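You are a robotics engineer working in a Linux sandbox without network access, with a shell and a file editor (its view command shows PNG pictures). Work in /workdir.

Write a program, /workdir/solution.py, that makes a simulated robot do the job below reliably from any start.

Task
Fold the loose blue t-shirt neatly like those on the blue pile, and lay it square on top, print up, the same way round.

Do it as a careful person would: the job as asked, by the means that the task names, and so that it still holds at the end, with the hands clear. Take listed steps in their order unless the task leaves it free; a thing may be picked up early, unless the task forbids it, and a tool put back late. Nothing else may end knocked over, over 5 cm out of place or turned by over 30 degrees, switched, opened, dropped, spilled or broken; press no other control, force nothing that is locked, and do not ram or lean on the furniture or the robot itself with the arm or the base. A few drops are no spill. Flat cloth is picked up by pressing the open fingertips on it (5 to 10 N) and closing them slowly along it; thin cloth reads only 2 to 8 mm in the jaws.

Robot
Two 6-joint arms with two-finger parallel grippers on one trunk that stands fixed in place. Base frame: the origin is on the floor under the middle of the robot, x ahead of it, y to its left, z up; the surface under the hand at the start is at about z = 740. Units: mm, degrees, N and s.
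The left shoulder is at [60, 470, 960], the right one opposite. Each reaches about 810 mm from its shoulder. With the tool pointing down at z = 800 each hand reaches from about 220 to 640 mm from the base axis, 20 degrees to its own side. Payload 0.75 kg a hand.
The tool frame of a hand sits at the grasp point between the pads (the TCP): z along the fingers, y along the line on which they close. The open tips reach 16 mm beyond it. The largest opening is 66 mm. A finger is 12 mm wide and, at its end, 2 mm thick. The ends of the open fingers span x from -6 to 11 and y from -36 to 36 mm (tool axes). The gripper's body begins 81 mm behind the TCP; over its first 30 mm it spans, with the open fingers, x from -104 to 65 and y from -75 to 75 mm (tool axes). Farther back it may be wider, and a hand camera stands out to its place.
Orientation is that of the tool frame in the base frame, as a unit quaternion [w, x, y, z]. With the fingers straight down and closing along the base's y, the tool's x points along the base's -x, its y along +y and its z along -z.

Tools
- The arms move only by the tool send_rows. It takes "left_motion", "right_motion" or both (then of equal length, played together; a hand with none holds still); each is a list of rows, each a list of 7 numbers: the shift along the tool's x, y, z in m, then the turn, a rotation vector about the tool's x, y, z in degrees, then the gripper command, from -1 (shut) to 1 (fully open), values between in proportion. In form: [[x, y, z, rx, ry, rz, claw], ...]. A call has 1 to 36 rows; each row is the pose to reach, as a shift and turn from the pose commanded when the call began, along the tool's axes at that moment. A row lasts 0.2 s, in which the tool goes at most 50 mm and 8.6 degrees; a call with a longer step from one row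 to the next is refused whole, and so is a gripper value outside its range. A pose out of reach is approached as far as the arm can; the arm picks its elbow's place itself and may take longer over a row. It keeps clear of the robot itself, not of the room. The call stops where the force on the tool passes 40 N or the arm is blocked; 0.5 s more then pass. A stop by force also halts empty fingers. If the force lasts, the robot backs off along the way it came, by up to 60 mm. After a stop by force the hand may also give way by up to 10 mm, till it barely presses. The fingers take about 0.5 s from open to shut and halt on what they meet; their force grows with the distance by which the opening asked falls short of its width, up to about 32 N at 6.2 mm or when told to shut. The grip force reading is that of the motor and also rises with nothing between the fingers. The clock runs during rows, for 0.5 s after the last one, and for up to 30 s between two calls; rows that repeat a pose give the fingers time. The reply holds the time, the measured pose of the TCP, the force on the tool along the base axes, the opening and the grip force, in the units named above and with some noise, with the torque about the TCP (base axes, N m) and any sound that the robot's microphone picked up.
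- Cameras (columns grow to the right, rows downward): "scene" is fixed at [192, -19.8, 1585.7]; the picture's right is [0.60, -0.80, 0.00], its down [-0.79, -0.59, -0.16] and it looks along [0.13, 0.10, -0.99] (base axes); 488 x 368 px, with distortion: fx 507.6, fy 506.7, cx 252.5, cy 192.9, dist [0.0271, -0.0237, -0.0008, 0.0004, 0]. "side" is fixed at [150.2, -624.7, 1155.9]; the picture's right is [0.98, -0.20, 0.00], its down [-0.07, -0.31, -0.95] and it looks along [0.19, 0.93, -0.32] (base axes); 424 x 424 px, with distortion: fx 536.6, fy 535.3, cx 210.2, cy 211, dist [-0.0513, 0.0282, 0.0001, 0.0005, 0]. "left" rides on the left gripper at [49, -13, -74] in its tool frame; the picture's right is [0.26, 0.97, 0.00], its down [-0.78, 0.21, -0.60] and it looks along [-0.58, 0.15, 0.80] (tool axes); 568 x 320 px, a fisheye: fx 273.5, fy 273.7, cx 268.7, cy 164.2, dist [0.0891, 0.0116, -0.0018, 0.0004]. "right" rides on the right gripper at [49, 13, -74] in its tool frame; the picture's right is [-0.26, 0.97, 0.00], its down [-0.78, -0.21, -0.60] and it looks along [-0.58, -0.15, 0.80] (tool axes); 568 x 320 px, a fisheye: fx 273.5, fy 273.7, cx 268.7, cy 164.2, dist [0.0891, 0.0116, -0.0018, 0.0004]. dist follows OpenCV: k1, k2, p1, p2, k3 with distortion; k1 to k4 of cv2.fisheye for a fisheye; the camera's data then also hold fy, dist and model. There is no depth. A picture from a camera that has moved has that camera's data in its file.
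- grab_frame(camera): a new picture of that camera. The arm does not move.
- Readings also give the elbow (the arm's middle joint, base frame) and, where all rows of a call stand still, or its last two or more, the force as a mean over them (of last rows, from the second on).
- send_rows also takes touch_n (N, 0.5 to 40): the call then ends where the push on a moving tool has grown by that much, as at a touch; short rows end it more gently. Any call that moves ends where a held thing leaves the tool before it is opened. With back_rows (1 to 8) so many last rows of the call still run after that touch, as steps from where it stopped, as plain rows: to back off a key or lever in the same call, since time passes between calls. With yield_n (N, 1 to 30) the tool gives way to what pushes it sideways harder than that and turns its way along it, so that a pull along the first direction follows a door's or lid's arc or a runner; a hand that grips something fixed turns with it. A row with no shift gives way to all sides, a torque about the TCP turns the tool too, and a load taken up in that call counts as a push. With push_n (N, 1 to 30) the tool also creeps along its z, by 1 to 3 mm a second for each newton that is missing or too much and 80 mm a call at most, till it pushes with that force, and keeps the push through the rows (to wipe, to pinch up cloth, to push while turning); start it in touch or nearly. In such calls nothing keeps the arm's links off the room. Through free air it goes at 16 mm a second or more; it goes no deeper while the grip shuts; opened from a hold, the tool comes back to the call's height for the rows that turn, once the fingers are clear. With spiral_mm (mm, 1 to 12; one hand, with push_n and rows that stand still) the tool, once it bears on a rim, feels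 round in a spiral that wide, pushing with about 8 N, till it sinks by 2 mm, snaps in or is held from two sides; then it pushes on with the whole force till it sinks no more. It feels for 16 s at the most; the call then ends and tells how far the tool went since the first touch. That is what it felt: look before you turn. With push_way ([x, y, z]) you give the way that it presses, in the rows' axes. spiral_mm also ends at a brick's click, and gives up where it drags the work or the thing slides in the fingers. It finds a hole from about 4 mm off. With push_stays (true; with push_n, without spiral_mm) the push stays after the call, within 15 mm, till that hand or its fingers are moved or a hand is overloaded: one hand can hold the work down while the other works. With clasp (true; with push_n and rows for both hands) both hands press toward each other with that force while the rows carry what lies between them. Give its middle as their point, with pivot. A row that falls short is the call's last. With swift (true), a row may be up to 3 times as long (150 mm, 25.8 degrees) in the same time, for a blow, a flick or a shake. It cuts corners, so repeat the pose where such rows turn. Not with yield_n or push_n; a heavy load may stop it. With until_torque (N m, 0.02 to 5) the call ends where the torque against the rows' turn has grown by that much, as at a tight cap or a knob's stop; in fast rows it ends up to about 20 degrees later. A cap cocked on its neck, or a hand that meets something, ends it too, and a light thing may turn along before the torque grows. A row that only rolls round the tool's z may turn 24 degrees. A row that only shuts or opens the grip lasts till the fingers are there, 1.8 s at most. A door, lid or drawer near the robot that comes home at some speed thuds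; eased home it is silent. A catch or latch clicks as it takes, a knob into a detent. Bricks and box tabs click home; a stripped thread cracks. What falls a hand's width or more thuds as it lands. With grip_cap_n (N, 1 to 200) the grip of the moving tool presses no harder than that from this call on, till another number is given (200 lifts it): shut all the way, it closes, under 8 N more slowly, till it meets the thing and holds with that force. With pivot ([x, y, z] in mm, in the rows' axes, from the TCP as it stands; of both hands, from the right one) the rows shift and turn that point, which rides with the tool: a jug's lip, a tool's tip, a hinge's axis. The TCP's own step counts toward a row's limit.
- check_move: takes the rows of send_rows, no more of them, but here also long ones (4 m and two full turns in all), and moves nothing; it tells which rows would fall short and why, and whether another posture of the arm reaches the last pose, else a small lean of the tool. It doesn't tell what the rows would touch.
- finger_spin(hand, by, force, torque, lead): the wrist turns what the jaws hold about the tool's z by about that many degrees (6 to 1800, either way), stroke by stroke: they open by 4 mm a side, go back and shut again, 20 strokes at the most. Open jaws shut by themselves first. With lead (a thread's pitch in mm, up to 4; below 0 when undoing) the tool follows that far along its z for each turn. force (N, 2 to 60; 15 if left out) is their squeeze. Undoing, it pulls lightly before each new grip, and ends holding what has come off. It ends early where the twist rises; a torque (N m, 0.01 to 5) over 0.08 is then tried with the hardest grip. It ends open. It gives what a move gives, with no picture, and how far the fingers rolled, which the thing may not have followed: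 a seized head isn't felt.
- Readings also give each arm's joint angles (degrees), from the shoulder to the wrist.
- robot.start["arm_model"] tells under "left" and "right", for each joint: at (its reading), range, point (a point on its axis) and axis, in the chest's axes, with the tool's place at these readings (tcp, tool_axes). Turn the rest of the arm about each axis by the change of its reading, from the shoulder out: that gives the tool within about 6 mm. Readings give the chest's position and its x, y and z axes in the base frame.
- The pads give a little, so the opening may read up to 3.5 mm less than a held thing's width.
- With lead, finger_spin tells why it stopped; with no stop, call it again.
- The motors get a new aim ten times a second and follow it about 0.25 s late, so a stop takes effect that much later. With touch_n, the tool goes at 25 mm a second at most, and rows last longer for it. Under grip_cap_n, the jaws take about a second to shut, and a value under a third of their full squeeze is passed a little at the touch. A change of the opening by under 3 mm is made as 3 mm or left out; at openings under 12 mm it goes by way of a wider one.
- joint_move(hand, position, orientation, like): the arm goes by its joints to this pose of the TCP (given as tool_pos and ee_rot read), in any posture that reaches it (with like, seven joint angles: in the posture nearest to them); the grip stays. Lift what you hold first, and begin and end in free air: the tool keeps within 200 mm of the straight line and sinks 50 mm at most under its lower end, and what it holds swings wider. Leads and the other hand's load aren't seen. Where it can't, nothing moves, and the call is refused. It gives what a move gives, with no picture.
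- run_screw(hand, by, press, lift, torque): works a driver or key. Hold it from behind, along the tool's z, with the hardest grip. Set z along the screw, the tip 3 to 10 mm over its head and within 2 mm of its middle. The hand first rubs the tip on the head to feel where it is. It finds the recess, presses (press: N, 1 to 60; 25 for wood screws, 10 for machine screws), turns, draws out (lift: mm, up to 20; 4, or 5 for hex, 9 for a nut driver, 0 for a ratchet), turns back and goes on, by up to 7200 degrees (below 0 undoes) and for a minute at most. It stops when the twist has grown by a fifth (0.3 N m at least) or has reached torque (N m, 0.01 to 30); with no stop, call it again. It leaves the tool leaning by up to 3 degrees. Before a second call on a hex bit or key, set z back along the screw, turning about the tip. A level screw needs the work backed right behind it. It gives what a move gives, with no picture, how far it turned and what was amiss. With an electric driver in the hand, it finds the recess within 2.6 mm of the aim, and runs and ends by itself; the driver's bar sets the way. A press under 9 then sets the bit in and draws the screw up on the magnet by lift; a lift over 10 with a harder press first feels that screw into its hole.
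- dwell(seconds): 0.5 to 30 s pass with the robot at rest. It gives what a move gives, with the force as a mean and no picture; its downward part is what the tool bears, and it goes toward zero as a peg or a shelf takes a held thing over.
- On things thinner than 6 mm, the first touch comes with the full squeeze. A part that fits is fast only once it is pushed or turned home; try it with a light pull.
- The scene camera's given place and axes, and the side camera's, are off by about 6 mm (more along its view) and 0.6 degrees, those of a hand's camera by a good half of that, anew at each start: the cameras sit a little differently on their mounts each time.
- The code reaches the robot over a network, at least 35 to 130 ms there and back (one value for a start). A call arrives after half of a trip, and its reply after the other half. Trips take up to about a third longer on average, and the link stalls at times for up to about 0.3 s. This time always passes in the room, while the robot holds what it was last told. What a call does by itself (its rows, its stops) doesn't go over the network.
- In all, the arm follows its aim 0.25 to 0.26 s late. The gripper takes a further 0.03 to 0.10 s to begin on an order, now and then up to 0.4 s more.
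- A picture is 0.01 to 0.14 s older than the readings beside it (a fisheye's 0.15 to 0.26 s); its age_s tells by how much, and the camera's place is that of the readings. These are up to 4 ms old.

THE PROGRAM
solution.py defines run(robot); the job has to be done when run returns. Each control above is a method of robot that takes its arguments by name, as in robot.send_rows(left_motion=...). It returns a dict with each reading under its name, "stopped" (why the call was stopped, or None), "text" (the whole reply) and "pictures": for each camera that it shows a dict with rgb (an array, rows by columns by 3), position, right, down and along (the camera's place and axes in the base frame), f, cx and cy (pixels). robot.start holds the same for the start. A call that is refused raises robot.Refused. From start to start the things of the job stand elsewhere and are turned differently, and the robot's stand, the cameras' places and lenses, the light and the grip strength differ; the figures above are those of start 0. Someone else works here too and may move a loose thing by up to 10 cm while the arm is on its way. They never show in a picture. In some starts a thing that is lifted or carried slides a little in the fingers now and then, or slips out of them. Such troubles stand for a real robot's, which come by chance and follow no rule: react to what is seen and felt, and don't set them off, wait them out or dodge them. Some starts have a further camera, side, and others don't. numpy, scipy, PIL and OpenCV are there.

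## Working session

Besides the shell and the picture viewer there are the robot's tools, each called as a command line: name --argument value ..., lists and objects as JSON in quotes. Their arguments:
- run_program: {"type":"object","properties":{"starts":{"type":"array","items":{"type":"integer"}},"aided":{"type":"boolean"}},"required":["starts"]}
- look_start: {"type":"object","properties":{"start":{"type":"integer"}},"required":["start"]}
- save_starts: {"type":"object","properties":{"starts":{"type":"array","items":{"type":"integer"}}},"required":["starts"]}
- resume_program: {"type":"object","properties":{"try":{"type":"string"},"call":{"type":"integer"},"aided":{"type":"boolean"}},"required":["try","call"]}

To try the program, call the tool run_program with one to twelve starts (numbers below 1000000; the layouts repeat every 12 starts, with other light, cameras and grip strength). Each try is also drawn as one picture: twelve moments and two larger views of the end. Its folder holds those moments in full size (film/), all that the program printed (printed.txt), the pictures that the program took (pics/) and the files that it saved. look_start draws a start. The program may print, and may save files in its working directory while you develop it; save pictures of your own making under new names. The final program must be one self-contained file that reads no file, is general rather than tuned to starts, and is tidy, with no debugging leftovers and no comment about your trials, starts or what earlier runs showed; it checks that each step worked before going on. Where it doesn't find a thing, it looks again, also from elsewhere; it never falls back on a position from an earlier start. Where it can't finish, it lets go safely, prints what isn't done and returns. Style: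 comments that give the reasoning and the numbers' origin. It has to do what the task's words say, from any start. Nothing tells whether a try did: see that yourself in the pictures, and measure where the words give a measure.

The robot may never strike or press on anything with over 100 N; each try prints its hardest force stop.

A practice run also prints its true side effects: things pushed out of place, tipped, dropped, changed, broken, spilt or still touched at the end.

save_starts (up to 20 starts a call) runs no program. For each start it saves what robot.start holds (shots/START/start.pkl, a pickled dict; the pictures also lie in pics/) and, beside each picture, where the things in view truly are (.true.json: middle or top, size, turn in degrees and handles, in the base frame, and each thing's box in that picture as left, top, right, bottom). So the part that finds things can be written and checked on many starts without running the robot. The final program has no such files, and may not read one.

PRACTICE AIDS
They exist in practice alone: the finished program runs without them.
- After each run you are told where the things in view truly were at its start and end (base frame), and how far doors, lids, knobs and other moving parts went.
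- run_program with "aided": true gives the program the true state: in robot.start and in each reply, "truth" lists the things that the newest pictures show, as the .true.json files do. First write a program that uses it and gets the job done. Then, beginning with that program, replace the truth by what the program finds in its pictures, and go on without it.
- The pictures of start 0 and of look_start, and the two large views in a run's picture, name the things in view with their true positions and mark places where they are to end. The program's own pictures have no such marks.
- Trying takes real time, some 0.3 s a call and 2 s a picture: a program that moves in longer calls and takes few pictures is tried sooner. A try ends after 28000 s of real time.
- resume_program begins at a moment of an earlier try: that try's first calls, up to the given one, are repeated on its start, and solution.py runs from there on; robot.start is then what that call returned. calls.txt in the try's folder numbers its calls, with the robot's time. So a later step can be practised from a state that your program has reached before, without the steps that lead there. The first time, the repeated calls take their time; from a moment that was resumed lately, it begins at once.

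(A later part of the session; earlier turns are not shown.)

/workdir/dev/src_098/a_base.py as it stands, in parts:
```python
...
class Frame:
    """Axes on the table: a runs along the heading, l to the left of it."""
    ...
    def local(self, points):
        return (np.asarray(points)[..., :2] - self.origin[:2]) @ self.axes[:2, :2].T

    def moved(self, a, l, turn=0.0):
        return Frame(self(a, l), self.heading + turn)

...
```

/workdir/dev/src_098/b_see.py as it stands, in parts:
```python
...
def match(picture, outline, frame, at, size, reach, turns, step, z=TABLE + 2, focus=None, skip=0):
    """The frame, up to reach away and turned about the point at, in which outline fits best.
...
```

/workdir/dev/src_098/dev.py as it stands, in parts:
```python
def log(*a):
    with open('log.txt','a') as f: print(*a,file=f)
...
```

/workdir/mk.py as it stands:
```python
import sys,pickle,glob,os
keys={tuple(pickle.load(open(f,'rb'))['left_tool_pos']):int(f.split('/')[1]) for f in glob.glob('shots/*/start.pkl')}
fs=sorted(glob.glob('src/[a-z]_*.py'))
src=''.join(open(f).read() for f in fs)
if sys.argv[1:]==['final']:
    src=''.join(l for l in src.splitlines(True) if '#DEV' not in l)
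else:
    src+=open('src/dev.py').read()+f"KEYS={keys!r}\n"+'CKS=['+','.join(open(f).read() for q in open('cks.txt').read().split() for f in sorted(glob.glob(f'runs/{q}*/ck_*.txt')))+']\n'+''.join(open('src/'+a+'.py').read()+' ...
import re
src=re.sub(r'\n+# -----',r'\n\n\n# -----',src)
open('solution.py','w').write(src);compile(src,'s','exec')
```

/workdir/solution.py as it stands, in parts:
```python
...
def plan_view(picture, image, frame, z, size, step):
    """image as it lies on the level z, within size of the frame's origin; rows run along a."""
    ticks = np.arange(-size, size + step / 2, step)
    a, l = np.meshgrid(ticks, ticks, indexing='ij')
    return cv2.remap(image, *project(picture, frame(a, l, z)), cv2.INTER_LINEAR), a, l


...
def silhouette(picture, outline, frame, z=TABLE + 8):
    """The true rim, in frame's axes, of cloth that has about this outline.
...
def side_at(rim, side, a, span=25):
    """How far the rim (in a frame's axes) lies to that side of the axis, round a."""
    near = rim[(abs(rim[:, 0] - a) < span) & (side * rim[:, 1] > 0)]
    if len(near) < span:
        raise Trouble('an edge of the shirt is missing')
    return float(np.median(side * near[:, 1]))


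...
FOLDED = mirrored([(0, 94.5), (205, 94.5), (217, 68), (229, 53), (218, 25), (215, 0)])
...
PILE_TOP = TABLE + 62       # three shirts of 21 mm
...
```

```bash
cd /workdir; cat src/c_grip.py; cat t21.py; cat runs/100_start229/log.txt | tail -60
```

```text
# ---------------------------------------------------------------- gripping

class Spot:
    """A place at the cloth's edge, and how a hand stands over it.

    The joints' readings are off by a centimetre or two at the tips, differently in each posture.
    The hand's camera shares that error, so a close-up of the spot gives the frame in which this
    hand, in this posture, truly meets it.

    The jaws close across the outline at its point edge, one finger bite millimetres on the cloth.
    The tips meet something at the height top, and the outline lies at the height z. The hand leans
    by least degrees or more, and hovers higher by thick. It is rolled by roll degrees so that the
    outer finger reaches the table beside thick cloth. A straight edge tells only the offset across it.
    """

    def __init__(self, hand, outline, frame, edge, azimuth, opening, bite,
                 top=CLOTH, z=TABLE + 2, least=0, thick=0, roll=1, straight=False):
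        self.hand, self.outline, self.frame, self.edge = hand, outline, frame, np.array(edge, float)
        self.azimuth, self.opening, self.top, self.z = azimuth, opening, top, z
        self.least, self.thick, self.roll, self.straight = least, thick, roll, straight
        across = unit(azimuth + 90)[:2]
        self.inward = across * np.sign(across @ (outline.mean(axis=0) - self.edge))
        self.at = self.edge + (bite - opening / 2) * self.inward
        self.rot, self.lag, self.rise, self.got = None, np.zeros(3), 0.0, None

    def place(self, z=0.0):
        return self.frame(*self.at, z)

    def stand(self, spare=4):
        """Chooses the posture. Far out, the hand turns toward its arm's line, along which it can lean."""
        if self.rot is not None and in_reach(self.hand, self.place(TABLE - 10), self.rot):
            return
        wish = self.frame.heading + self.azimuth
        toward = np.sign(bearing(self.place() - SHOULDER[self.hand]) - wish)
        options = [(turn, level_posture(self.hand, self.place(), wish + toward * turn, self.least, spare))
                   for turn in range(0, 36, 5)]
        options = [(turn + tilt_of(rot), turn, rot) for turn, rot in options if rot is not None]
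        if not options:
            raise Trouble('a place to grip is out of reach')
        _, turn, self.rot = min(options, key=lambda option: option[0])
        self.azimuth += toward * turn

    def above(self, heights):
        self.stand()
        rot = Rot.from_rotvec(unit(self.frame.heading + bearing(self.inward) - 90) * np.radians(self.roll)) * self.rot
        levels = [self.top + self.rise + up + self.thick * (up > 20) for up in heights]
        return [pose(self.hand, self.place(z) - self.lag, rot, self.opening) for z in levels]

    def look(self, arms):
        """Moves the frame to where the hand's camera sees the outline. Gives how far that was."""
        frame, fit = match(arms.picture(self.hand), self.outline, self.frame, self.edge, 80, 36,
                           range(-12, 13, 2), 1, z=self.z + self.rise, focus=40)
        shift = frame(*self.edge) - self.frame(*self.edge)
        if self.straight:
            inward = self.inward @ self.frame.axes[:2]
            shift = inward * (inward @ shift)
        log('  look', self.hand, shift[:2].round(), round(frame.heading - self.frame.heading), round(fit, 2), 'lag', arms.lag(self.hand).round(), 'tilt', tilt_of(self.rot).round(), 'az', self.azimuth, 'rise', round(self.rise))  #DEV
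        if fit < 0.7:
            raise Trouble('the cloth is not where it was seen')
        self.frame = self.frame.shifted(shift)
        return np.linalg.norm(shift)


def sight(arms, spot, approach):
    """Hovers over the spot until its place, as this hand reads it, has settled."""
    for _ in range(3):
        arms.play({spot.hand: spot.above(approach)})
        if spot.look(arms) < 14:
            break
        approach = approach[-1:]
    return spot.frame(*spot.edge)


def softness(hand, tip):
    """How many millimetres the arm gives for each newton. That grows with the square of its stretch."""
    return np.clip(np.linalg.norm((tip - SHOULDER[hand])[:2]) / 530, 0.48, 1.05) ** 2


def press_down(arms, hands, force):
    """Lowers the hands until they read that force.

    Friction alone can read nearly as much. So the arm must also have given by 8 mm, or the reading
    have grown by 7 N on the way down; failing both, it must come to 6 N more.
    """
    first = {h: arms.press(h) for h in hands}
    for _ in range(14):
        log('   press', [(h[0], round(float(softness(h, arms.tip(h))), 2), round(arms.tip(h)[2], 1), round(arms.lag(h)[2], 1), arms.press(h)) for h in hands])  #DEV
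        borne = {h: arms.lag(h)[2] > 8 or arms.press(h) > first[h] + 7 for h in hands}
        short = {h: force - arms.press(h) for h in hands}
        short = {h: n for h, n in short.items() if n > (1.5 if borne[h] else -6) and arms.lag(h)[2] < 18}
        if not short:
            return
        arms.play({h: [pose(h, *arms.nudge(h, (0, 0, -softness(h, arms.tip(h)) * np.clip(n, 3.5, 7))))]
                   for h, n in short.items()})


def easing(arms, hand):
    """How far to raise a pressing hand before it shuts: the tips' friction adds twice the push to the force read."""
    soft = softness(hand, arms.tip(hand))
    return np.clip(min(min(soft, 0.6) * (arms.press(hand) - 13), arms.lag(hand)[2] - 8 * soft), 0, 4)


def back_off(arms, spots):
    """On the way up a hand trails its command by as much as 20 mm, so it is sent well above the cloth."""
    let_go(arms, [s.hand for s in spots], spots[0].opening, 55 + spots[0].thick)


def touch(arms, spots, force, within, approach):
    """Sets the open tips on the spots, by the hands' cameras.

    The camera looks at a slant, so a wrong height puts the cloth in a wrong place. The look from
    above is therefore checked by one taken in touch, where the height is known.
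    """
    arms.play({s.hand: s.above(approach) for s in spots})
    for s in spots:
        if s.look(arms) > 30:       # nearly as far as one look searches
            sight(arms, s, approach[-1:])
        # Pressing makes the tips skid about 2 mm away from the shoulder.
        s.lag = arms.lag(s.hand) * [1, 1, 0] + 2 * unit(bearing(s.place() - SHOULDER[s.hand]))
    for slack in (1, 1.3, 2, 3):
        arms.play({s.hand: s.above((22, 12, 3, -7 * softness(s.hand, s.place()))) for s in spots})
        press_down(arms, [s.hand for s in spots], force)
        show(arms, 'down', [s.hand for s in spots])  #DEV
        again = []
        for s in spots:
            s.rise, s.lag = arms.tip(s.hand)[2] - s.top, arms.lag(s.hand) * [1, 1, 0]
            if not s.thick:
                s.look(arms)
            miss = (s.above([0])[0][0] - arms.goal[s.hand][0])[:2]
            log('  miss', s.hand, miss.round())  #DEV
            if np.linalg.norm(miss) > within * slack:
                again.append(s)
        spots = again
        if not spots:
            return
        back_off(arms, spots)
    raise Trouble('the cloth could not be aimed at')


def pinch(arms, spots, within=6, thinnest=1.0, give=0):
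    """Presses the open tips on the spots and shuts them; a hand that got nothing tries again.

    The tips are set within so many millimetres of their places, and move inward by give as they shut.
    """
    approach, stops = (90, 50, 24), 0
    for force in (12, 13, 14, 14):      # as read; some of it is the joints' friction
        touch(arms, spots, force, within, approach)
        approach = (24,)
        for s in spots:
            s.got = s.frame.local(arms.tip(s.hand))
        ease = {s.hand: easing(arms, s.hand) + 3 * stops for s in spots}
        try:
            arms.play({s.hand: [arms.nudge(s.hand, np.r_[give * s.inward, ease[s.hand]] @ s.frame.axes, 0)]
                       for s in spots}, grip_cap_n=25)
            # A row that also moves does not wait for the fingers.
            if give or any(ease.values()):
                arms.play({s.hand: [arms.goal[s.hand]] * 4 for s in spots})
        except Trouble:
            log('STOP in shut')  #DEV
            # A fingertip has snagged, and the stop has halted the fingers: begin again.
            back_off(arms, spots)
            stops += 1
            continue
        show(arms, 'shut', [s.hand for s in spots])  #DEV
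        # Empty jaws read 0; one fold of this cloth reads more than 1 mm.
        spots = [s for s in spots if arms.width(s.hand) < thinnest]
        if not spots:
            return
        log('MISS', [s.hand for s in spots])  #DEV
        # A hand is truly rolled by up to 6 degrees from its reading, so one finger may have hovered.
        # Shutting draws the hand toward the other one, which bore the load.
        for s in spots:
            drawn_in = (s.frame.local(arms.tip(s.hand)) - s.got) @ s.inward - give
            s.at, s.roll = s.at + 3 * s.inward, s.roll + (5 if drawn_in > 0 else -5)
        back_off(arms, spots)
    raise Trouble('the cloth could not be pinched')


def unmoved(arms, outline, frame, within, z=TABLE + 2):
    """Checks that nobody has shifted the shirt since it was seen in frame. The hands may hide most of it."""
    middle = (outline[:, 0].max() / 2, 0)
    now, fit = match(arms.picture('scene'), outline, frame, middle, middle[0] + 100, 110, (-8, -4, 0, 4, 8), 4, z)
    log('unmoved', (now(*middle) - frame(*middle))[:2].round(), round(fit, 2))  #DEV
    if fit > 0.85 and np.linalg.norm(now(*middle) - frame(*middle)) > within:
        raise Trouble('the shirt was moved')
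# truth near/far through the stages of the draw, with measured and planned
import glob,numpy as np,re,sys,ast
exec(open('src/a_base.py').read())
E=[]
for r in sorted(sum((glob.glob('runs/%s*'%q) for q in sys.argv[1].split(',')),[])):
    L=open(r+'/log.txt').read()
    if 'MARK over' not in L:continue
    out=[];F=None
    for l in L[L.index('MARK over'):].split('\n'):
        m=re.match(r'PILE (over|laid) \[(\S+), (\S+), \S+ (\S+)',l)
        if m:F=Frame((float(m[2]),float(m[3])),float(m[4])).moved(-114.5,0)
        m=re.match(r'TRUTH (over|laid) (.*)',l)
        if m:
            T=ast.literal_eval(m[2]);c=F.local(np.array(T['corners'],float));c=c[np.lexsort((c[:,1]>0,c[:,0]>c[:,0].mean()))]
            t=np.r_[(c[0]+c[1])/2,(c[2]+c[3])/2];out.append('T(%d %d|%d %d)'%tuple(t.round()));last=t,c,T['top_z']
        m=re.search(r'lies \[ *(\S+) +(\S+?) *\] (\S+)',l)
        if m:out.append('M(%d %d|%d)'%(float(m[1]),float(m[2]),float(m[2])+195*np.sin(np.radians(float(m[3])))))
        m=re.match(r'draw (\S+) \[ *(\S+) +(\S+) .*array\(\[ *(\S+), +(\S+?) *\]\), (\S+)\)',l)
        if m:out.append('\n      l%s pull %s %s P(%d %d|%d)'%(m[1],m[2],m[3],float(m[4]),float(m[5]),float(m[5])+195*np.sin(np.radians(float(m[6])))))
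        if l.startswith('PILE end'):
            m=re.findall(r'PILE (?:bare|end) \[(\S+), (\S+), \S+ (\S+)',L);out.append('drag %s'%(np.array(m[-1],float)-np.array(m[0],float)))
        if l.startswith(('TROUBLE','STOPPED','SHORT')):out.append(l[:5])
    print(r[5:].ljust(12),*out,'corners l',last[1][:,1].round(),'top',last[2]);E.append(last[0])
print(np.mean(E,0).round(1),np.std(E,0).round(1))
  look left [3. 5.] -2 0.83 lag [ 2. -4. -5.] tilt 0.0 az 0.0 rise 0
survey [374. 541.   0.] -27.2
P [276.42718592 591.49565788   0.        ] -27.158049910742065 W [245.03156886 220.33815328   0.        ] -12.0
  look left [  5. -16.] -4 0.93 lag [ 4. -1.  5.] tilt 0.0 az 0.0 rise 0
  look left [ 1. -3.] -4 0.93 lag [1. 1. 2.] tilt 0.0 az 0.0 rise 0
  look left [-0. -0.] -2 0.97 lag [ 3. -2.  5.] tilt 0.0 az 0.0 rise 0
   press [('l', 0.5, np.float64(745.6), np.float64(5.1), 4.2)]
   press [('l', 0.5, np.float64(742.6), np.float64(5.7), 7.1)]
   press [('l', 0.5, np.float64(741.6), np.float64(7.1), 10.4)]
   press [('l', 0.5, np.float64(741.4), np.float64(8.7), 17.4)]
down t 172.7 | l [361. 254. 733.] e[ 5. -3.  9.] F[-4.  2. 17.] w65.9
  miss left [ 0. -0.]
shut t 175.3 | l [359. 244. 735.] e[ 5. -7.  8.] F[-2. -2. 12.] w11.1
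unmoved [-4.  1.] 0.95
got [102.  73.] [  6. -20.   0.]
CHECK held 128
laid t 179.4 | l [441. 576. 820.] e[-3. -5.  0.] F[-9. -3.  2.] w10.5
CHECK square 130
rainbow 0.89 (array([98.,  2.]), -7.0)
  print [40.  4.] -7
MARK over 23
PILE over [373.0, 536.0, 792.0] -26.0
TRUTH over {'corners': [[437, 383, 809], [534, 544, 828], [372, 649, 809], [281, 484, 806]], 'top_z': 845, 'own_corners': [[506, 527, 804], [441, 417, 793], [457, 529, 815], [419, 510, 807]], 'neck': [492, 471, 796]}
over lies [42. 16.] -20.0
  look left [-2. 12.] -4 0.96 lag [ 2. -2.  1.] tilt 0.0 az 90.0 rise 0
draw 40 [-10.  -2.   0.] plan (array([34., 12.]), -16.4)
  look left [ 2. -1.] 0 0.97 lag [ 2. -2.  3.] tilt 0.0 az 90.0 rise 0
   press [('l', 0.4, np.float64(807.8), np.float64(3.6), 10.1)]
   press [('l', 0.4, np.float64(807.4), np.float64(4.6), 11.1)]
   press [('l', 0.4, np.float64(806.9), np.float64(5.5), 14.2)]
   press [('l', 0.4, np.float64(806.4), np.float64(6.4), 17.5)]
down t 193.4 | l [353. 628. 800.] e[ 5. -2.  6.] F[-2. -0. 18.] w43.4
  miss left [-1.  1.]
shut t 196.2 | l [371. 618. 802.] e[4. 2. 6.] F[-8. -1. 15.] w7.3
drawn t 197.9 | l [359. 623. 820.] e[ 3. -5. -5.] F[ 8.  4. -2.] w5.9
rainbow 0.75 (array([94., -4.]), -4.0)
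  print [37. -5.] -4
lies [40. 17.] -20.3 [74. 85. 48. 24.]
MARK laid 23
PILE laid [373.0, 536.0, 792.0] -26.0
TRUTH laid {'corners': [[437, 383, 811], [532, 547, 829], [365, 647, 808], [280, 491, 805]], 'top_z': 838, 'own_corners': [[506, 526, 804], [441, 416, 793], [456, 530, 816], [420, 509, 807]], 'neck': [493, 472, 798]}
draw 40 [-50. -18.   0.] plan (array([ 2., -9.]), -1.8)
  look left [ 2. -1.] 0 0.97 lag [ 2. -2.  3.] tilt 0.0 az 90.0 rise 0
   press [('l', 0.4, np.float64(808.1), np.float64(3.9), 8.7)]
   press [('l', 0.4, np.float64(807.5), np.float64(4.7), 11.8)]
   press [('l', 0.4, np.float64(807.1), np.float64(5.7), 13.0)]
   press [('l', 0.41, np.float64(806.5), np.float64(6.5), 16.2)]
down t 208.6 | l [352. 630. 800.] e[ 6. -1.  7.] F[-2. -0. 16.] w43.3
  miss left [-2.  0.]
shut t 211.5 | l [370. 621. 801.] e[5. 1. 7.] F[-4.  1. 16.] w6.7
drawn t 213.3 | l [316. 630. 820.] e[ 3. -5. -4.] F[ 8.  4. -3.] w6.4
rainbow 0.74 (array([ 66., -18.]), 10.0)
  print [ 10. -33.] 10
lies [  8. -21.] 8.3 [23. 11. 22. 30.]
MARK laid 23
PILE laid [373.0, 536.0, 792.0] -26.0
TRUTH laid {'corners': [[441, 406, 825], [493, 593, 807], [309, 647, 811], [263, 474, 804]], 'top_z': 838, 'own_corners': [[477, 556, 808], [442, 432, 807], [423, 552, 817], [396, 520, 807]], 'neck': [477, 504, 810]}
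MARK end 23
PILE end [373.0, 536.0, 792.0] -26.0
TRUTH end {'corners': [[441, 406, 825], [493, 593, 807], [309, 647, 811], [263, 474, 804]], 'top_z': 838, 'own_corners': [[477, 556, 808], [442, 432, 807], [423, 552, 817], [396, 520, 807]], 'neck': [477, 504, 810]}
```

```bash
cd /workdir; cat > g1.py <<'E'
import glob,numpy as np,re,sys,ast
exec(open('src/a_base.py').read())
R=[]
for r in sorted(sum((glob.glob('runs/%s*'%q) for q in sys.argv[1].split(',')),[])):
    try:L=open(r+'/log.txt').read()
    except: continue
    if 'MARK over' not in L:continue
    P=[(float(a),float(b),float(c)) for a,b,c in re.findall(r'  print \[ *(\S+) +(\S+?) *\] (\S+)',L)]
    M=[(float(a),float(b),float(c)) for a,b,c in re.findall(r'lies \[ *(\S+) +(\S+?) *\] (\S+)',L)]
    T=[];F=None
    for l in L[L.index('MARK over'):].split('\n'):
        m=re.match(r'PILE (over|laid) \[(\S+), (\S+), \S+ (\S+)',l)
        if m:F=Frame((float(m[2]),float(m[3])),float(m[4])).moved(-114.5,0)
        m=re.match(r'TRUTH (over|laid) (.*)',l)
        if m:
            t=ast.literal_eval(m[2]);c=F.local(np.array(t['corners'],float));c=c[np.lexsort((c[:,1]>0,c[:,0]>c[:,0].mean()))]
            n,f=(c[0]+c[1])/2,(c[2]+c[3])/2
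            T.append((n[0],n[1],np.degrees(np.arctan2(f[1]-n[1],f[0]-n[0]))))
    if not(len(P)==len(M)==len(T)):print(r,'skip');continue
    for i,(p,m,t) in enumerate(zip(P,M,T)):
        R.append((i,*p,*m,*t))
        if abs(m[2]-t[2])>5 or abs(p[2]-m[2])>7:print(r,i,'P',p,'M',m,'T',np.round(t))
R=np.array(R)
for i in range(3):
    Q=R[R[:,0]==i]
    print(i,len(Q),'print-T',(Q[:,1:4]-Q[:,7:]).mean(0).round(1),(Q[:,1:4]-Q[:,7:]).std(0).round(1),'M-T',(Q[:,4:7]-Q[:,7:]).mean(0).round(1),(Q[:,4:7]-Q[:,7:]).std(0).round(1))
    for lim in (3,4,5,6,8):
        for b in (0,-2,):
            h=np.clip(Q[:,6],Q[:,3]+b-lim,Q[:,3]+b+lim);print('   clip',lim,b,(h-Q[:,9]).mean().round(1),(h-Q[:,9]).std().round(1),np.abs(h-Q[:,9]).max().round(1),end=';')
    print()
    h=(Q[:,6]+Q[:,3])/2;print('   mean',(h-Q[:,9]).mean().round(1),(h-Q[:,9]).std().round(1),np.abs(h-Q[:,9]).max().round(1))
E
python g1.py 096,097,099,100; grep -n "def centred" -A22 src/b_see.py; grep -n "def silhouette" -A40 src/b_see.py
```

```text
186:def centred(frame, rim, stations):
187-    """frame, moved onto the line midway between the rim's sides at these two distances along it."""
188-    near, far = [(side_at(rim, 1, a) - side_at(rim, -1, a)) / 2 for a in stations]
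189-    return frame.moved(stations[0], near, bearing((stations[1] - stations[0], far - near))).moved(-stations[0], 0)
190-
191-
192-def near_end(rim):
193-    """How far along a frame's axis the rim begins."""
194-    return np.median(rim[(abs(rim[:, 1]) < 60) & (rim[:, 0] < 100), 0])
195-
196-
197-def look_down(arms, place, heading=0):
198-    """A picture from straight above this place; the left camera looks down when its hand leans by 45 degrees.
199-
200-    It looks between the open fingers, which leave about 300 mm free along the heading.
201-    """
202-    rot = posture(90 + heading, -45)
203-    tip = np.r_[place[:2], 1130] - rot.apply(CAMERA)
204-    # Coming always from the same side, the joints' play lies the same way in each picture.
205-    arms.play({'left': [pose('left', tip + (40, -40, -30), posture(80 + heading, -37), 66),
206-                        pose('left', tip, rot, 66)]})
207-    return arms.picture('left')
208-
115:def silhouette(picture, outline, frame, z=TABLE + 8):
116-    """The true rim, in frame's axes, of cloth that has about this outline.
117-
118-    Not every scene camera sees the whole table; where it sees nothing, the outline stands in.
119-    Folded edges are round and stand out most about 8 mm over the table.
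120-    """
121-    middle = np.array([outline[:, 0].max() / 2, 0])
122-    seen, _, _ = plan_view(picture, evidence(picture), frame.moved(*middle), z, 330, 1)
123-    expected = drawn(outline - middle + 330, len(seen)) > 0
124-    hidden = ndimage.binary_dilation(ndimage.binary_opening(seen == 0, np.ones((15, 15))), iterations=4)
125-    pieces, _ = ndimage.label(np.where(hidden, expected, seen > 0))
126-    if not pieces[expected].any():
127-        raise Trouble('the shirt is not in its place')
128-    piece = (pieces == np.bincount(pieces[expected & (pieces > 0)]).argmax()).astype('u1')
129-    rim = max(cv2.findContours(piece, cv2.RETR_EXTERNAL, cv2.CHAIN_APPROX_NONE)[0], key=len)
130-    return rim[:, 0, ::-1] + middle - 330
131-
132-
133-def rainbow(picture, frame, z, turns=range(-24, 25)):
134-    """The frame of the print, from the middle of the rainbow's base to its crown, in a folded shirt's axes."""
135-    green, warmth = (plan_view(picture, image, frame.moved(90, 0), z, 159, 1.5)[0] for image in colours(picture)[1::2])
136-    # The table is warm too, but has no cloth or grey hand on both sides of it.
137-    cool = ndimage.binary_opening(warmth < 0.02, np.ones((5, 5))).cumsum(axis=1)
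138-    # The thin white lettering is blurred into the blue, but is paler and brighter than that.
139-    cloth = warmth < -0.11
140-    letters = (warmth > 0.6 * np.median(warmth[cloth])) & (green > 1.1 * np.median(green[cloth]))
141-    printed = ((warmth > 0.06) | letters) & (cool > 0) & (cool < cool[:, -1:])
142-    cells, best = np.moveaxis(np.mgrid[-51:52, -51:52] * 1.5, 0, -1), (0, None)
143-    for turn in turns:
144-        # The warm arcs fill half a ring from 22 to 50 mm. The lettering is a band of 116 by 17 mm below it.
145-        a, l = np.moveaxis(Frame((0, 0), turn).local(cells), -1, 0)
146-        ring = np.clip(a / 1.5 + 0.5, 0, 1) * (abs(np.hypot(a, l) - 36) < 14)
147-        shape = ring + np.clip((8.5 - abs(a + 29.5)) / 1.5 + 0.5, 0, 1) * (abs(l) < 58)
148-        around = (a > -46) & (np.hypot(a.clip(0), l) < 64)
149-        score = cv2.matchTemplate(printed.astype('f4'), (2 * shape - around).astype('f4'), cv2.TM_CCORR)
150-        score = ndimage.gaussian_filter(score, 1) / ring.sum()
151-        i, j = np.unravel_index(score.argmax(), score.shape)
152-        if score[i, j] > best[0]:
153-            best = score[i, j], Frame((i * 1.5 + 7.5, j * 1.5 - 82.5), turn)
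154-    log('rainbow', round(best[0], 2), best[1] and (best[1].origin[:2].round(), best[1].heading))  #DEV
155-    if best[0] < 0.2:       # a whole print scores about 1Traceback (most recent call last):
  File "/workdir/g1.py", line 9, in <module>
    M=[(float(a),float(b),float(c)) for a,b,c in re.findall(r'lies \[ *(\S+) +(\S+?) *\] (\S+)',L)]
                          ~~~~~^^^
ValueError: could not convert string to float: 'wish'
```

```bash
cd /workdir; sed -i "s/r'lies \\\\\[ \*(\\\\S+) +(\\\\S+?) \*\\\\\] (\\\\S+)'/r'lies \\\\[ *(\\\\S+) +(\\\\S+?) *\\\\] (-?[0-9.]+)'/" g1.py; grep -n "M=\[" g1.py; python g1.py 096,097,099,100
```

```text
9:    M=[(float(a),float(b),float(c)) for a,b,c in re.findall(r'lies \[ *(\S+) +(\S+?) *\] (-?[0-9.]+)',L)]
runs/096_start189 2 P (-2.0, -6.0, 2.0) M (-1.0, 3.0, -6.1) T [ 9. -2. -6.]
runs/097_start193 2 P (11.0, -22.0, 5.0) M (10.0, -1.0, -3.6) T [22. -0. -2.]
runs/097_start197 1 P (33.0, -17.0, 4.0) M (32.0, -3.0, -3.4) T [42. -4. -2.]
runs/097_start197 2 P (6.0, -15.0, 9.0) M (4.0, 2.0, -2.2) T [16. -2.  1.]
runs/099_start216 1 P (46.0, -13.0, 2.0) M (46.0, 3.0, -6.1) T [56.  8. -5.]
runs/099_start216 2 P (40.0, -18.0, 7.0) M (38.0, 1.0, -3.9) T [49.  5. -4.]
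runs/099_start216 3 P (7.0, -25.0, 13.0) M (3.0, -5.0, 1.2) T [17. -1.  1.]
runs/099_start218 1 P (44.0, -21.0, 3.0) M (43.0, -1.0, -4.6) T [48. -2. -3.]
runs/099_start218 2 P (39.0, -35.0, 8.0) M (35.0, -5.0, -3.9) T [45. -4. -2.]
runs/099_start218 3 P (17.0, -45.0, 17.0) M (7.0, -6.0, -1.6) T [22. -7.  1.]
runs/099_start219 1 P (32.0, -20.0, 3.0) M (31.0, -10.0, -1.4) T [ 31. -20.   4.]
runs/099_start219 2 P (7.0, -19.0, 6.0) M (6.0, -7.0, -0.2) T [  9. -19.   9.]
runs/099_start223 2 P (-2.0, -20.0, 15.0) M (-5.0, -2.0, 0.4) T [17. -1.  1.]
runs/099_start226 0 P (61.0, -1.0, 2.0) M (61.0, 6.0, -0.4) T [65.  2.  5.]
runs/100_start229 0 P (40.0, 4.0, -7.0) M (42.0, 16.0, -20.0) T [59.  7. -7.]
runs/100_start229 1 P (37.0, -5.0, -4.0) M (40.0, 17.0, -20.3) T [55.  8. -7.]
0 48 print-T [-9.2 -1.7 -2.1] [6.3 4.5 2.8] M-T [-9.1 -1.  -1. ] [6.2 4.1 2.6]
   clip 3 0 -1.2 1.9 5.4;   clip 3 -2 -2.1 2.0 5.7;   clip 4 0 -1.0 1.9 5.4;   clip 4 -2 -1.7 1.9 6.1;   clip 5 0 -0.9 2.0 5.4;   clip 5 -2 -1.4 1.9 7.1;   clip 6 0 -0.8 2.0 6.1;   clip 6 -2 -1.1 2.0 8.1;   clip 8 0 -0.9 2.1 8.1;   clip 8 -2 -0.9 2.3 10.1;
   mean -1.5 2.1 6.6
1 48 print-T [-7.6 -5.7 -0.7] [5.1 7.  3.4] M-T [-7.4 -1.  -0.9] [5.  4.7 2.5]
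   clip 3 0 -0.4 2.0 4.5;   clip 3 -2 -1.4 2.0 5.9;   clip 4 0 -0.4 1.8 5.5;   clip 4 -2 -1.1 1.8 5.9;   clip 5 0 -0.5 1.7 5.9;   clip 5 -2 -0.9 1.7 5.9;   clip 6 0 -0.5 1.7 5.9;   clip 6 -2 -0.8 1.8 5.9;   clip 8 0 -0.7 1.8 5.9;   clip 8 -2 -0.7 1.9 7.3;
   mean -0.8 2.2 5.5
2 45 print-T [-6.4 -6.6  0. ] [5.9 8.8 4.6] M-T [-6.8 -0.7 -0.9] [6.1 4.4 1.8]
   clip 3 0 0.1 3.1 10.6;   clip 3 -2 -0.8 3.0 8.6;   clip 4 0 0.0 2.8 9.6;   clip 4 -2 -0.6 2.6 8.6;   clip 5 0 -0.1 2.6 8.6;   clip 5 -2 -0.5 2.3 8.8;   clip 6 0 -0.2 2.4 8.6;   clip 6 -2 -0.6 2.1 8.8;   clip 8 0 -0.5 2.1 8.8;   clip 8 -2 -0.7 1.9 8.8;
   mean -0.4 2.6 6.3
```

```bash
cd /workdir; cat f5.py; ls runs/100_start229/pics | tail -20; grep -n "seen\|gauge" runs/100_start229/log.txt; grep -n "def side_at" -A8 src/b_see.py; grep -n "def evidence" -A28 src/b_see.py
```

```text
import glob,cv2,numpy as np,sys
from geo import *
exec(open('solution.py').read())
rows=[]
for k in sys.argv[2:]:
    r=f'runs/{sys.argv[1]}_start{k}'
    ps=[p for p in map(loadpic,sorted(glob.glob(r+'/pics/*left.png'))[1:]) if p['position'][2]>1060 and p['along'][2]<-.9]
    last=ps[-1];same=[p for p in ps if np.linalg.norm(np.array(p['position'])-last['position'])<8 and np.dot(p['right'],last['right'])>.999]
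    t=[l.split() for l in open('tr.txt') if l.startswith(r[5:9]+k+' ')][0];F=Frame(np.array(t[9:11],float),float(t[11])+90).moved(-114.5,0)
    same=same[-4:];G=locate(same[0],PILE,F,60,z=PILE_RIM)
    for _ in range(2):
        rim=silhouette(same[0],PILE,G,PILE_RIM);G=centred(G,rim,(45,165)).moved(near_end(rim),0)
    row=[]
    for p in same:
        im=np.ascontiguousarray(plan_view(p,np.ascontiguousarray(p['rgb'][:,:,::-1]),G.moved(125,0),PILE_RIM,160,1)[0][::-1,::-1])
        cv2.polylines(im,[np.array([(160-l,160-(a-125)) for a,l in PILE]).round().astype('i4')],True,(0,255,255),1)
        cv2.putText(im,k,(3,14),0,0.45,(0,255,255),1);row.append(im)
    while len(row)<4:row.append(im*0)
    rows.append(np.hstack(row))
cv2.imwrite('m1.png',np.vstack(rows))
136_left.json
136_left.png
138_left.json
138_left.png
141_left.json
141_left.png
148_scene.json
148_scene.png
153_left.json
153_left.png
155_left.json
155_left.png
157_left.json
157_left.png
168_left.json
168_left.png
170_left.json
170_left.png
182_left.json
182_left.png
142:gauge [ 5. -4.] 0.0
143:seen ('F', [282.4630720567634, 601.258277694687], -24.95484125387219)
178:def side_at(rim, side, a, span=25):
179-    """How far the rim (in a frame's axes) lies to that side of the axis, round a."""
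180-    near = rim[(abs(rim[:, 0] - a) < span) & (side * rim[:, 1] > 0)]
181-    if len(near) < span:
182-        raise Trouble('an edge of the shirt is missing')
183-    return float(np.median(side * near[:, 1]))
184-
185-
186-def centred(frame, rim, stations):
43:def evidence(picture):
44-    """+1 for blue cloth with its print, -1 for the table, 0 for the grey robot, which may hide either."""
45-    red, green, blue, warmth = colours(picture)
46-    # The cloth's warmth is about -0.3, the robot's 0 and the table's 0.1.
47-    cloth = ndimage.binary_opening(warmth < -0.11, np.ones((3, 3)))
48-    # The white lettering counts too, also where it runs over an edge. Its strokes are this wide.
49-    stroke = 12 if picture.get('model') == 'fisheye' else 4
50-    letters = (warmth < 0.02) & (green > 130) & (red > 120) & ndimage.binary_dilation(cloth, iterations=stroke)
51-    # The fingers mirror the table, but with less than half of its pink.
52-    pink = np.percentile(warmth, 85).clip(0.06, 0.16)
53-    table = np.maximum(np.clip(4 * warmth / pink - 1.8, 0, 1), green > 170)
54-    # The rainbow's red and yellow are much deeper than that pink.
55-    paint = (red > green + 10) & ((red > 1.8 * green + 10) | (green > 1.35 * blue + 10))
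56-    table[ndimage.binary_dilation(paint, iterations=stroke // 3)] = 0
57-    return np.where(ndimage.binary_fill_holes(cloth | letters), 1, -table).astype('f4')
58-
59-
60-def plan_view(picture, image, frame, z, size, step):
61-    """image as it lies on the level z, within size of the frame's origin; rows run along a."""
62-    ticks = np.arange(-size, size + step / 2, step)
63-    a, l = np.meshgrid(ticks, ticks, indexing='ij')
64-    return cv2.remap(image, *project(picture, frame(a, l, z)), cv2.INTER_LINEAR), a, l
65-
66-
67-def drawn(corners, cells):
68-    """The polygon with these corners (row, column) as a square image."""
69-    sixteenths = np.round(corners[:, ::-1] * 16).astype('i4')
70-    return cv2.fillPoly(np.zeros((cells, cells), 'u1'), [sixteenths], 1, cv2.LINE_8, 4)
71-
```

```bash
cd /workdir; python mk.py final; cat > g2.py <<'E'
import glob,cv2,numpy as np,sys,re,ast
from geo import *
exec(open('solution.py').read())
rows=[]
for r in sys.argv[1:]:
    r=glob.glob('runs/'+r.replace('_','_start'))[0];L=open(r+'/log.txt').read()
    m=re.findall(r"seen \('F', \[(\S+), (\S+)\], (\S+)\)",L)[-1];seen=Frame((float(m[0]),float(m[1])),float(m[2]))
    ps=[p for p in map(loadpic,sorted(glob.glob(r+'/pics/*left.png'))[1:]) if p['position'][2]>1060 and p['along'][2]<-.9]
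    last=ps[-1];same=[p for p in ps if np.linalg.norm(np.array(p['position'])-last['position'])<8 and np.dot(p['right'],last['right'])>.999]
    P=[(float(a),float(b),float(c)) for a,b,c in re.findall(r'  print \[ *(\S+) +(\S+?) *\] (\S+)',L)]
    row=[]
    for p,q in zip(same[-len(P):],P):
        F=seen.moved(*q);G=seen.moved(125,0)
        im=np.ascontiguousarray(plan_view(p,np.ascontiguousarray(p['rgb'][:,:,::-1]),G,PILE_TOP+10,180,0.75)[0][::-1,::-1])
        rim=silhouette(p,FOLDED,F,PILE_TOP+10);w=G.local(F(*rim.T))
        for a,l in w[:,:2]:cv2.circle(im,(int((180-l)/.75),int((180-a)/.75)),0,(0,255,255))
        print(r,q,[(a,side_at(rim,1,a),side_at(rim,-1,a)) for a in (45,80,110,130,150)])
        row.append(im)
    while len(row)<3:row.append(im*0)
    rows.append(np.hstack(row[:3]))
cv2.imwrite('m1.png',np.vstack(rows))
E
python g2.py 100_229 100_230
```

```text
runs/100_start229 (40.0, 4.0, -7.0) [(45, 96.0, 90.0), (80, 96.0, 91.0), (110, 101.0, 92.0), (130, 105.0, 92.0), (150, 60.0, 91.0)]
runs/100_start229 (37.0, -5.0, -4.0) [(45, 100.0, 81.0), (80, 102.0, 84.0), (110, 105.0, 87.0), (130, 109.0, 88.0), (150, 44.5, 89.0)]
runs/100_start229 (10.0, -33.0, 10.0) [(45, 105.0, 78.0), (80, 104.0, 82.5), (110, 106.0, 86.0), (130, 110.0, 88.0), (150, 111.0, 90.0)]
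runs/100_start230 (50.0, 4.0, -7.0) [(45, 96.0, 93.0), (80, 99.0, 93.0), (110, 104.0, 92.0), (130, 107.0, 91.0), (150, 108.0, 90.0)]
runs/100_start230 (36.0, -10.0, -1.0) [(45, 100.0, 85.0), (80, 103.0, 87.0), (110, 106.0, 88.0), (130, 109.0, 89.0), (150, 110.0, 89.0)]
runs/100_start230 (2.0, -14.0, 1.0) [(45, 103.0, 84.0), (80, 105.0, 87.0), (110, 107.5, 88.0), (130, 109.0, 89.0), (150, 109.0, 90.0)]
```

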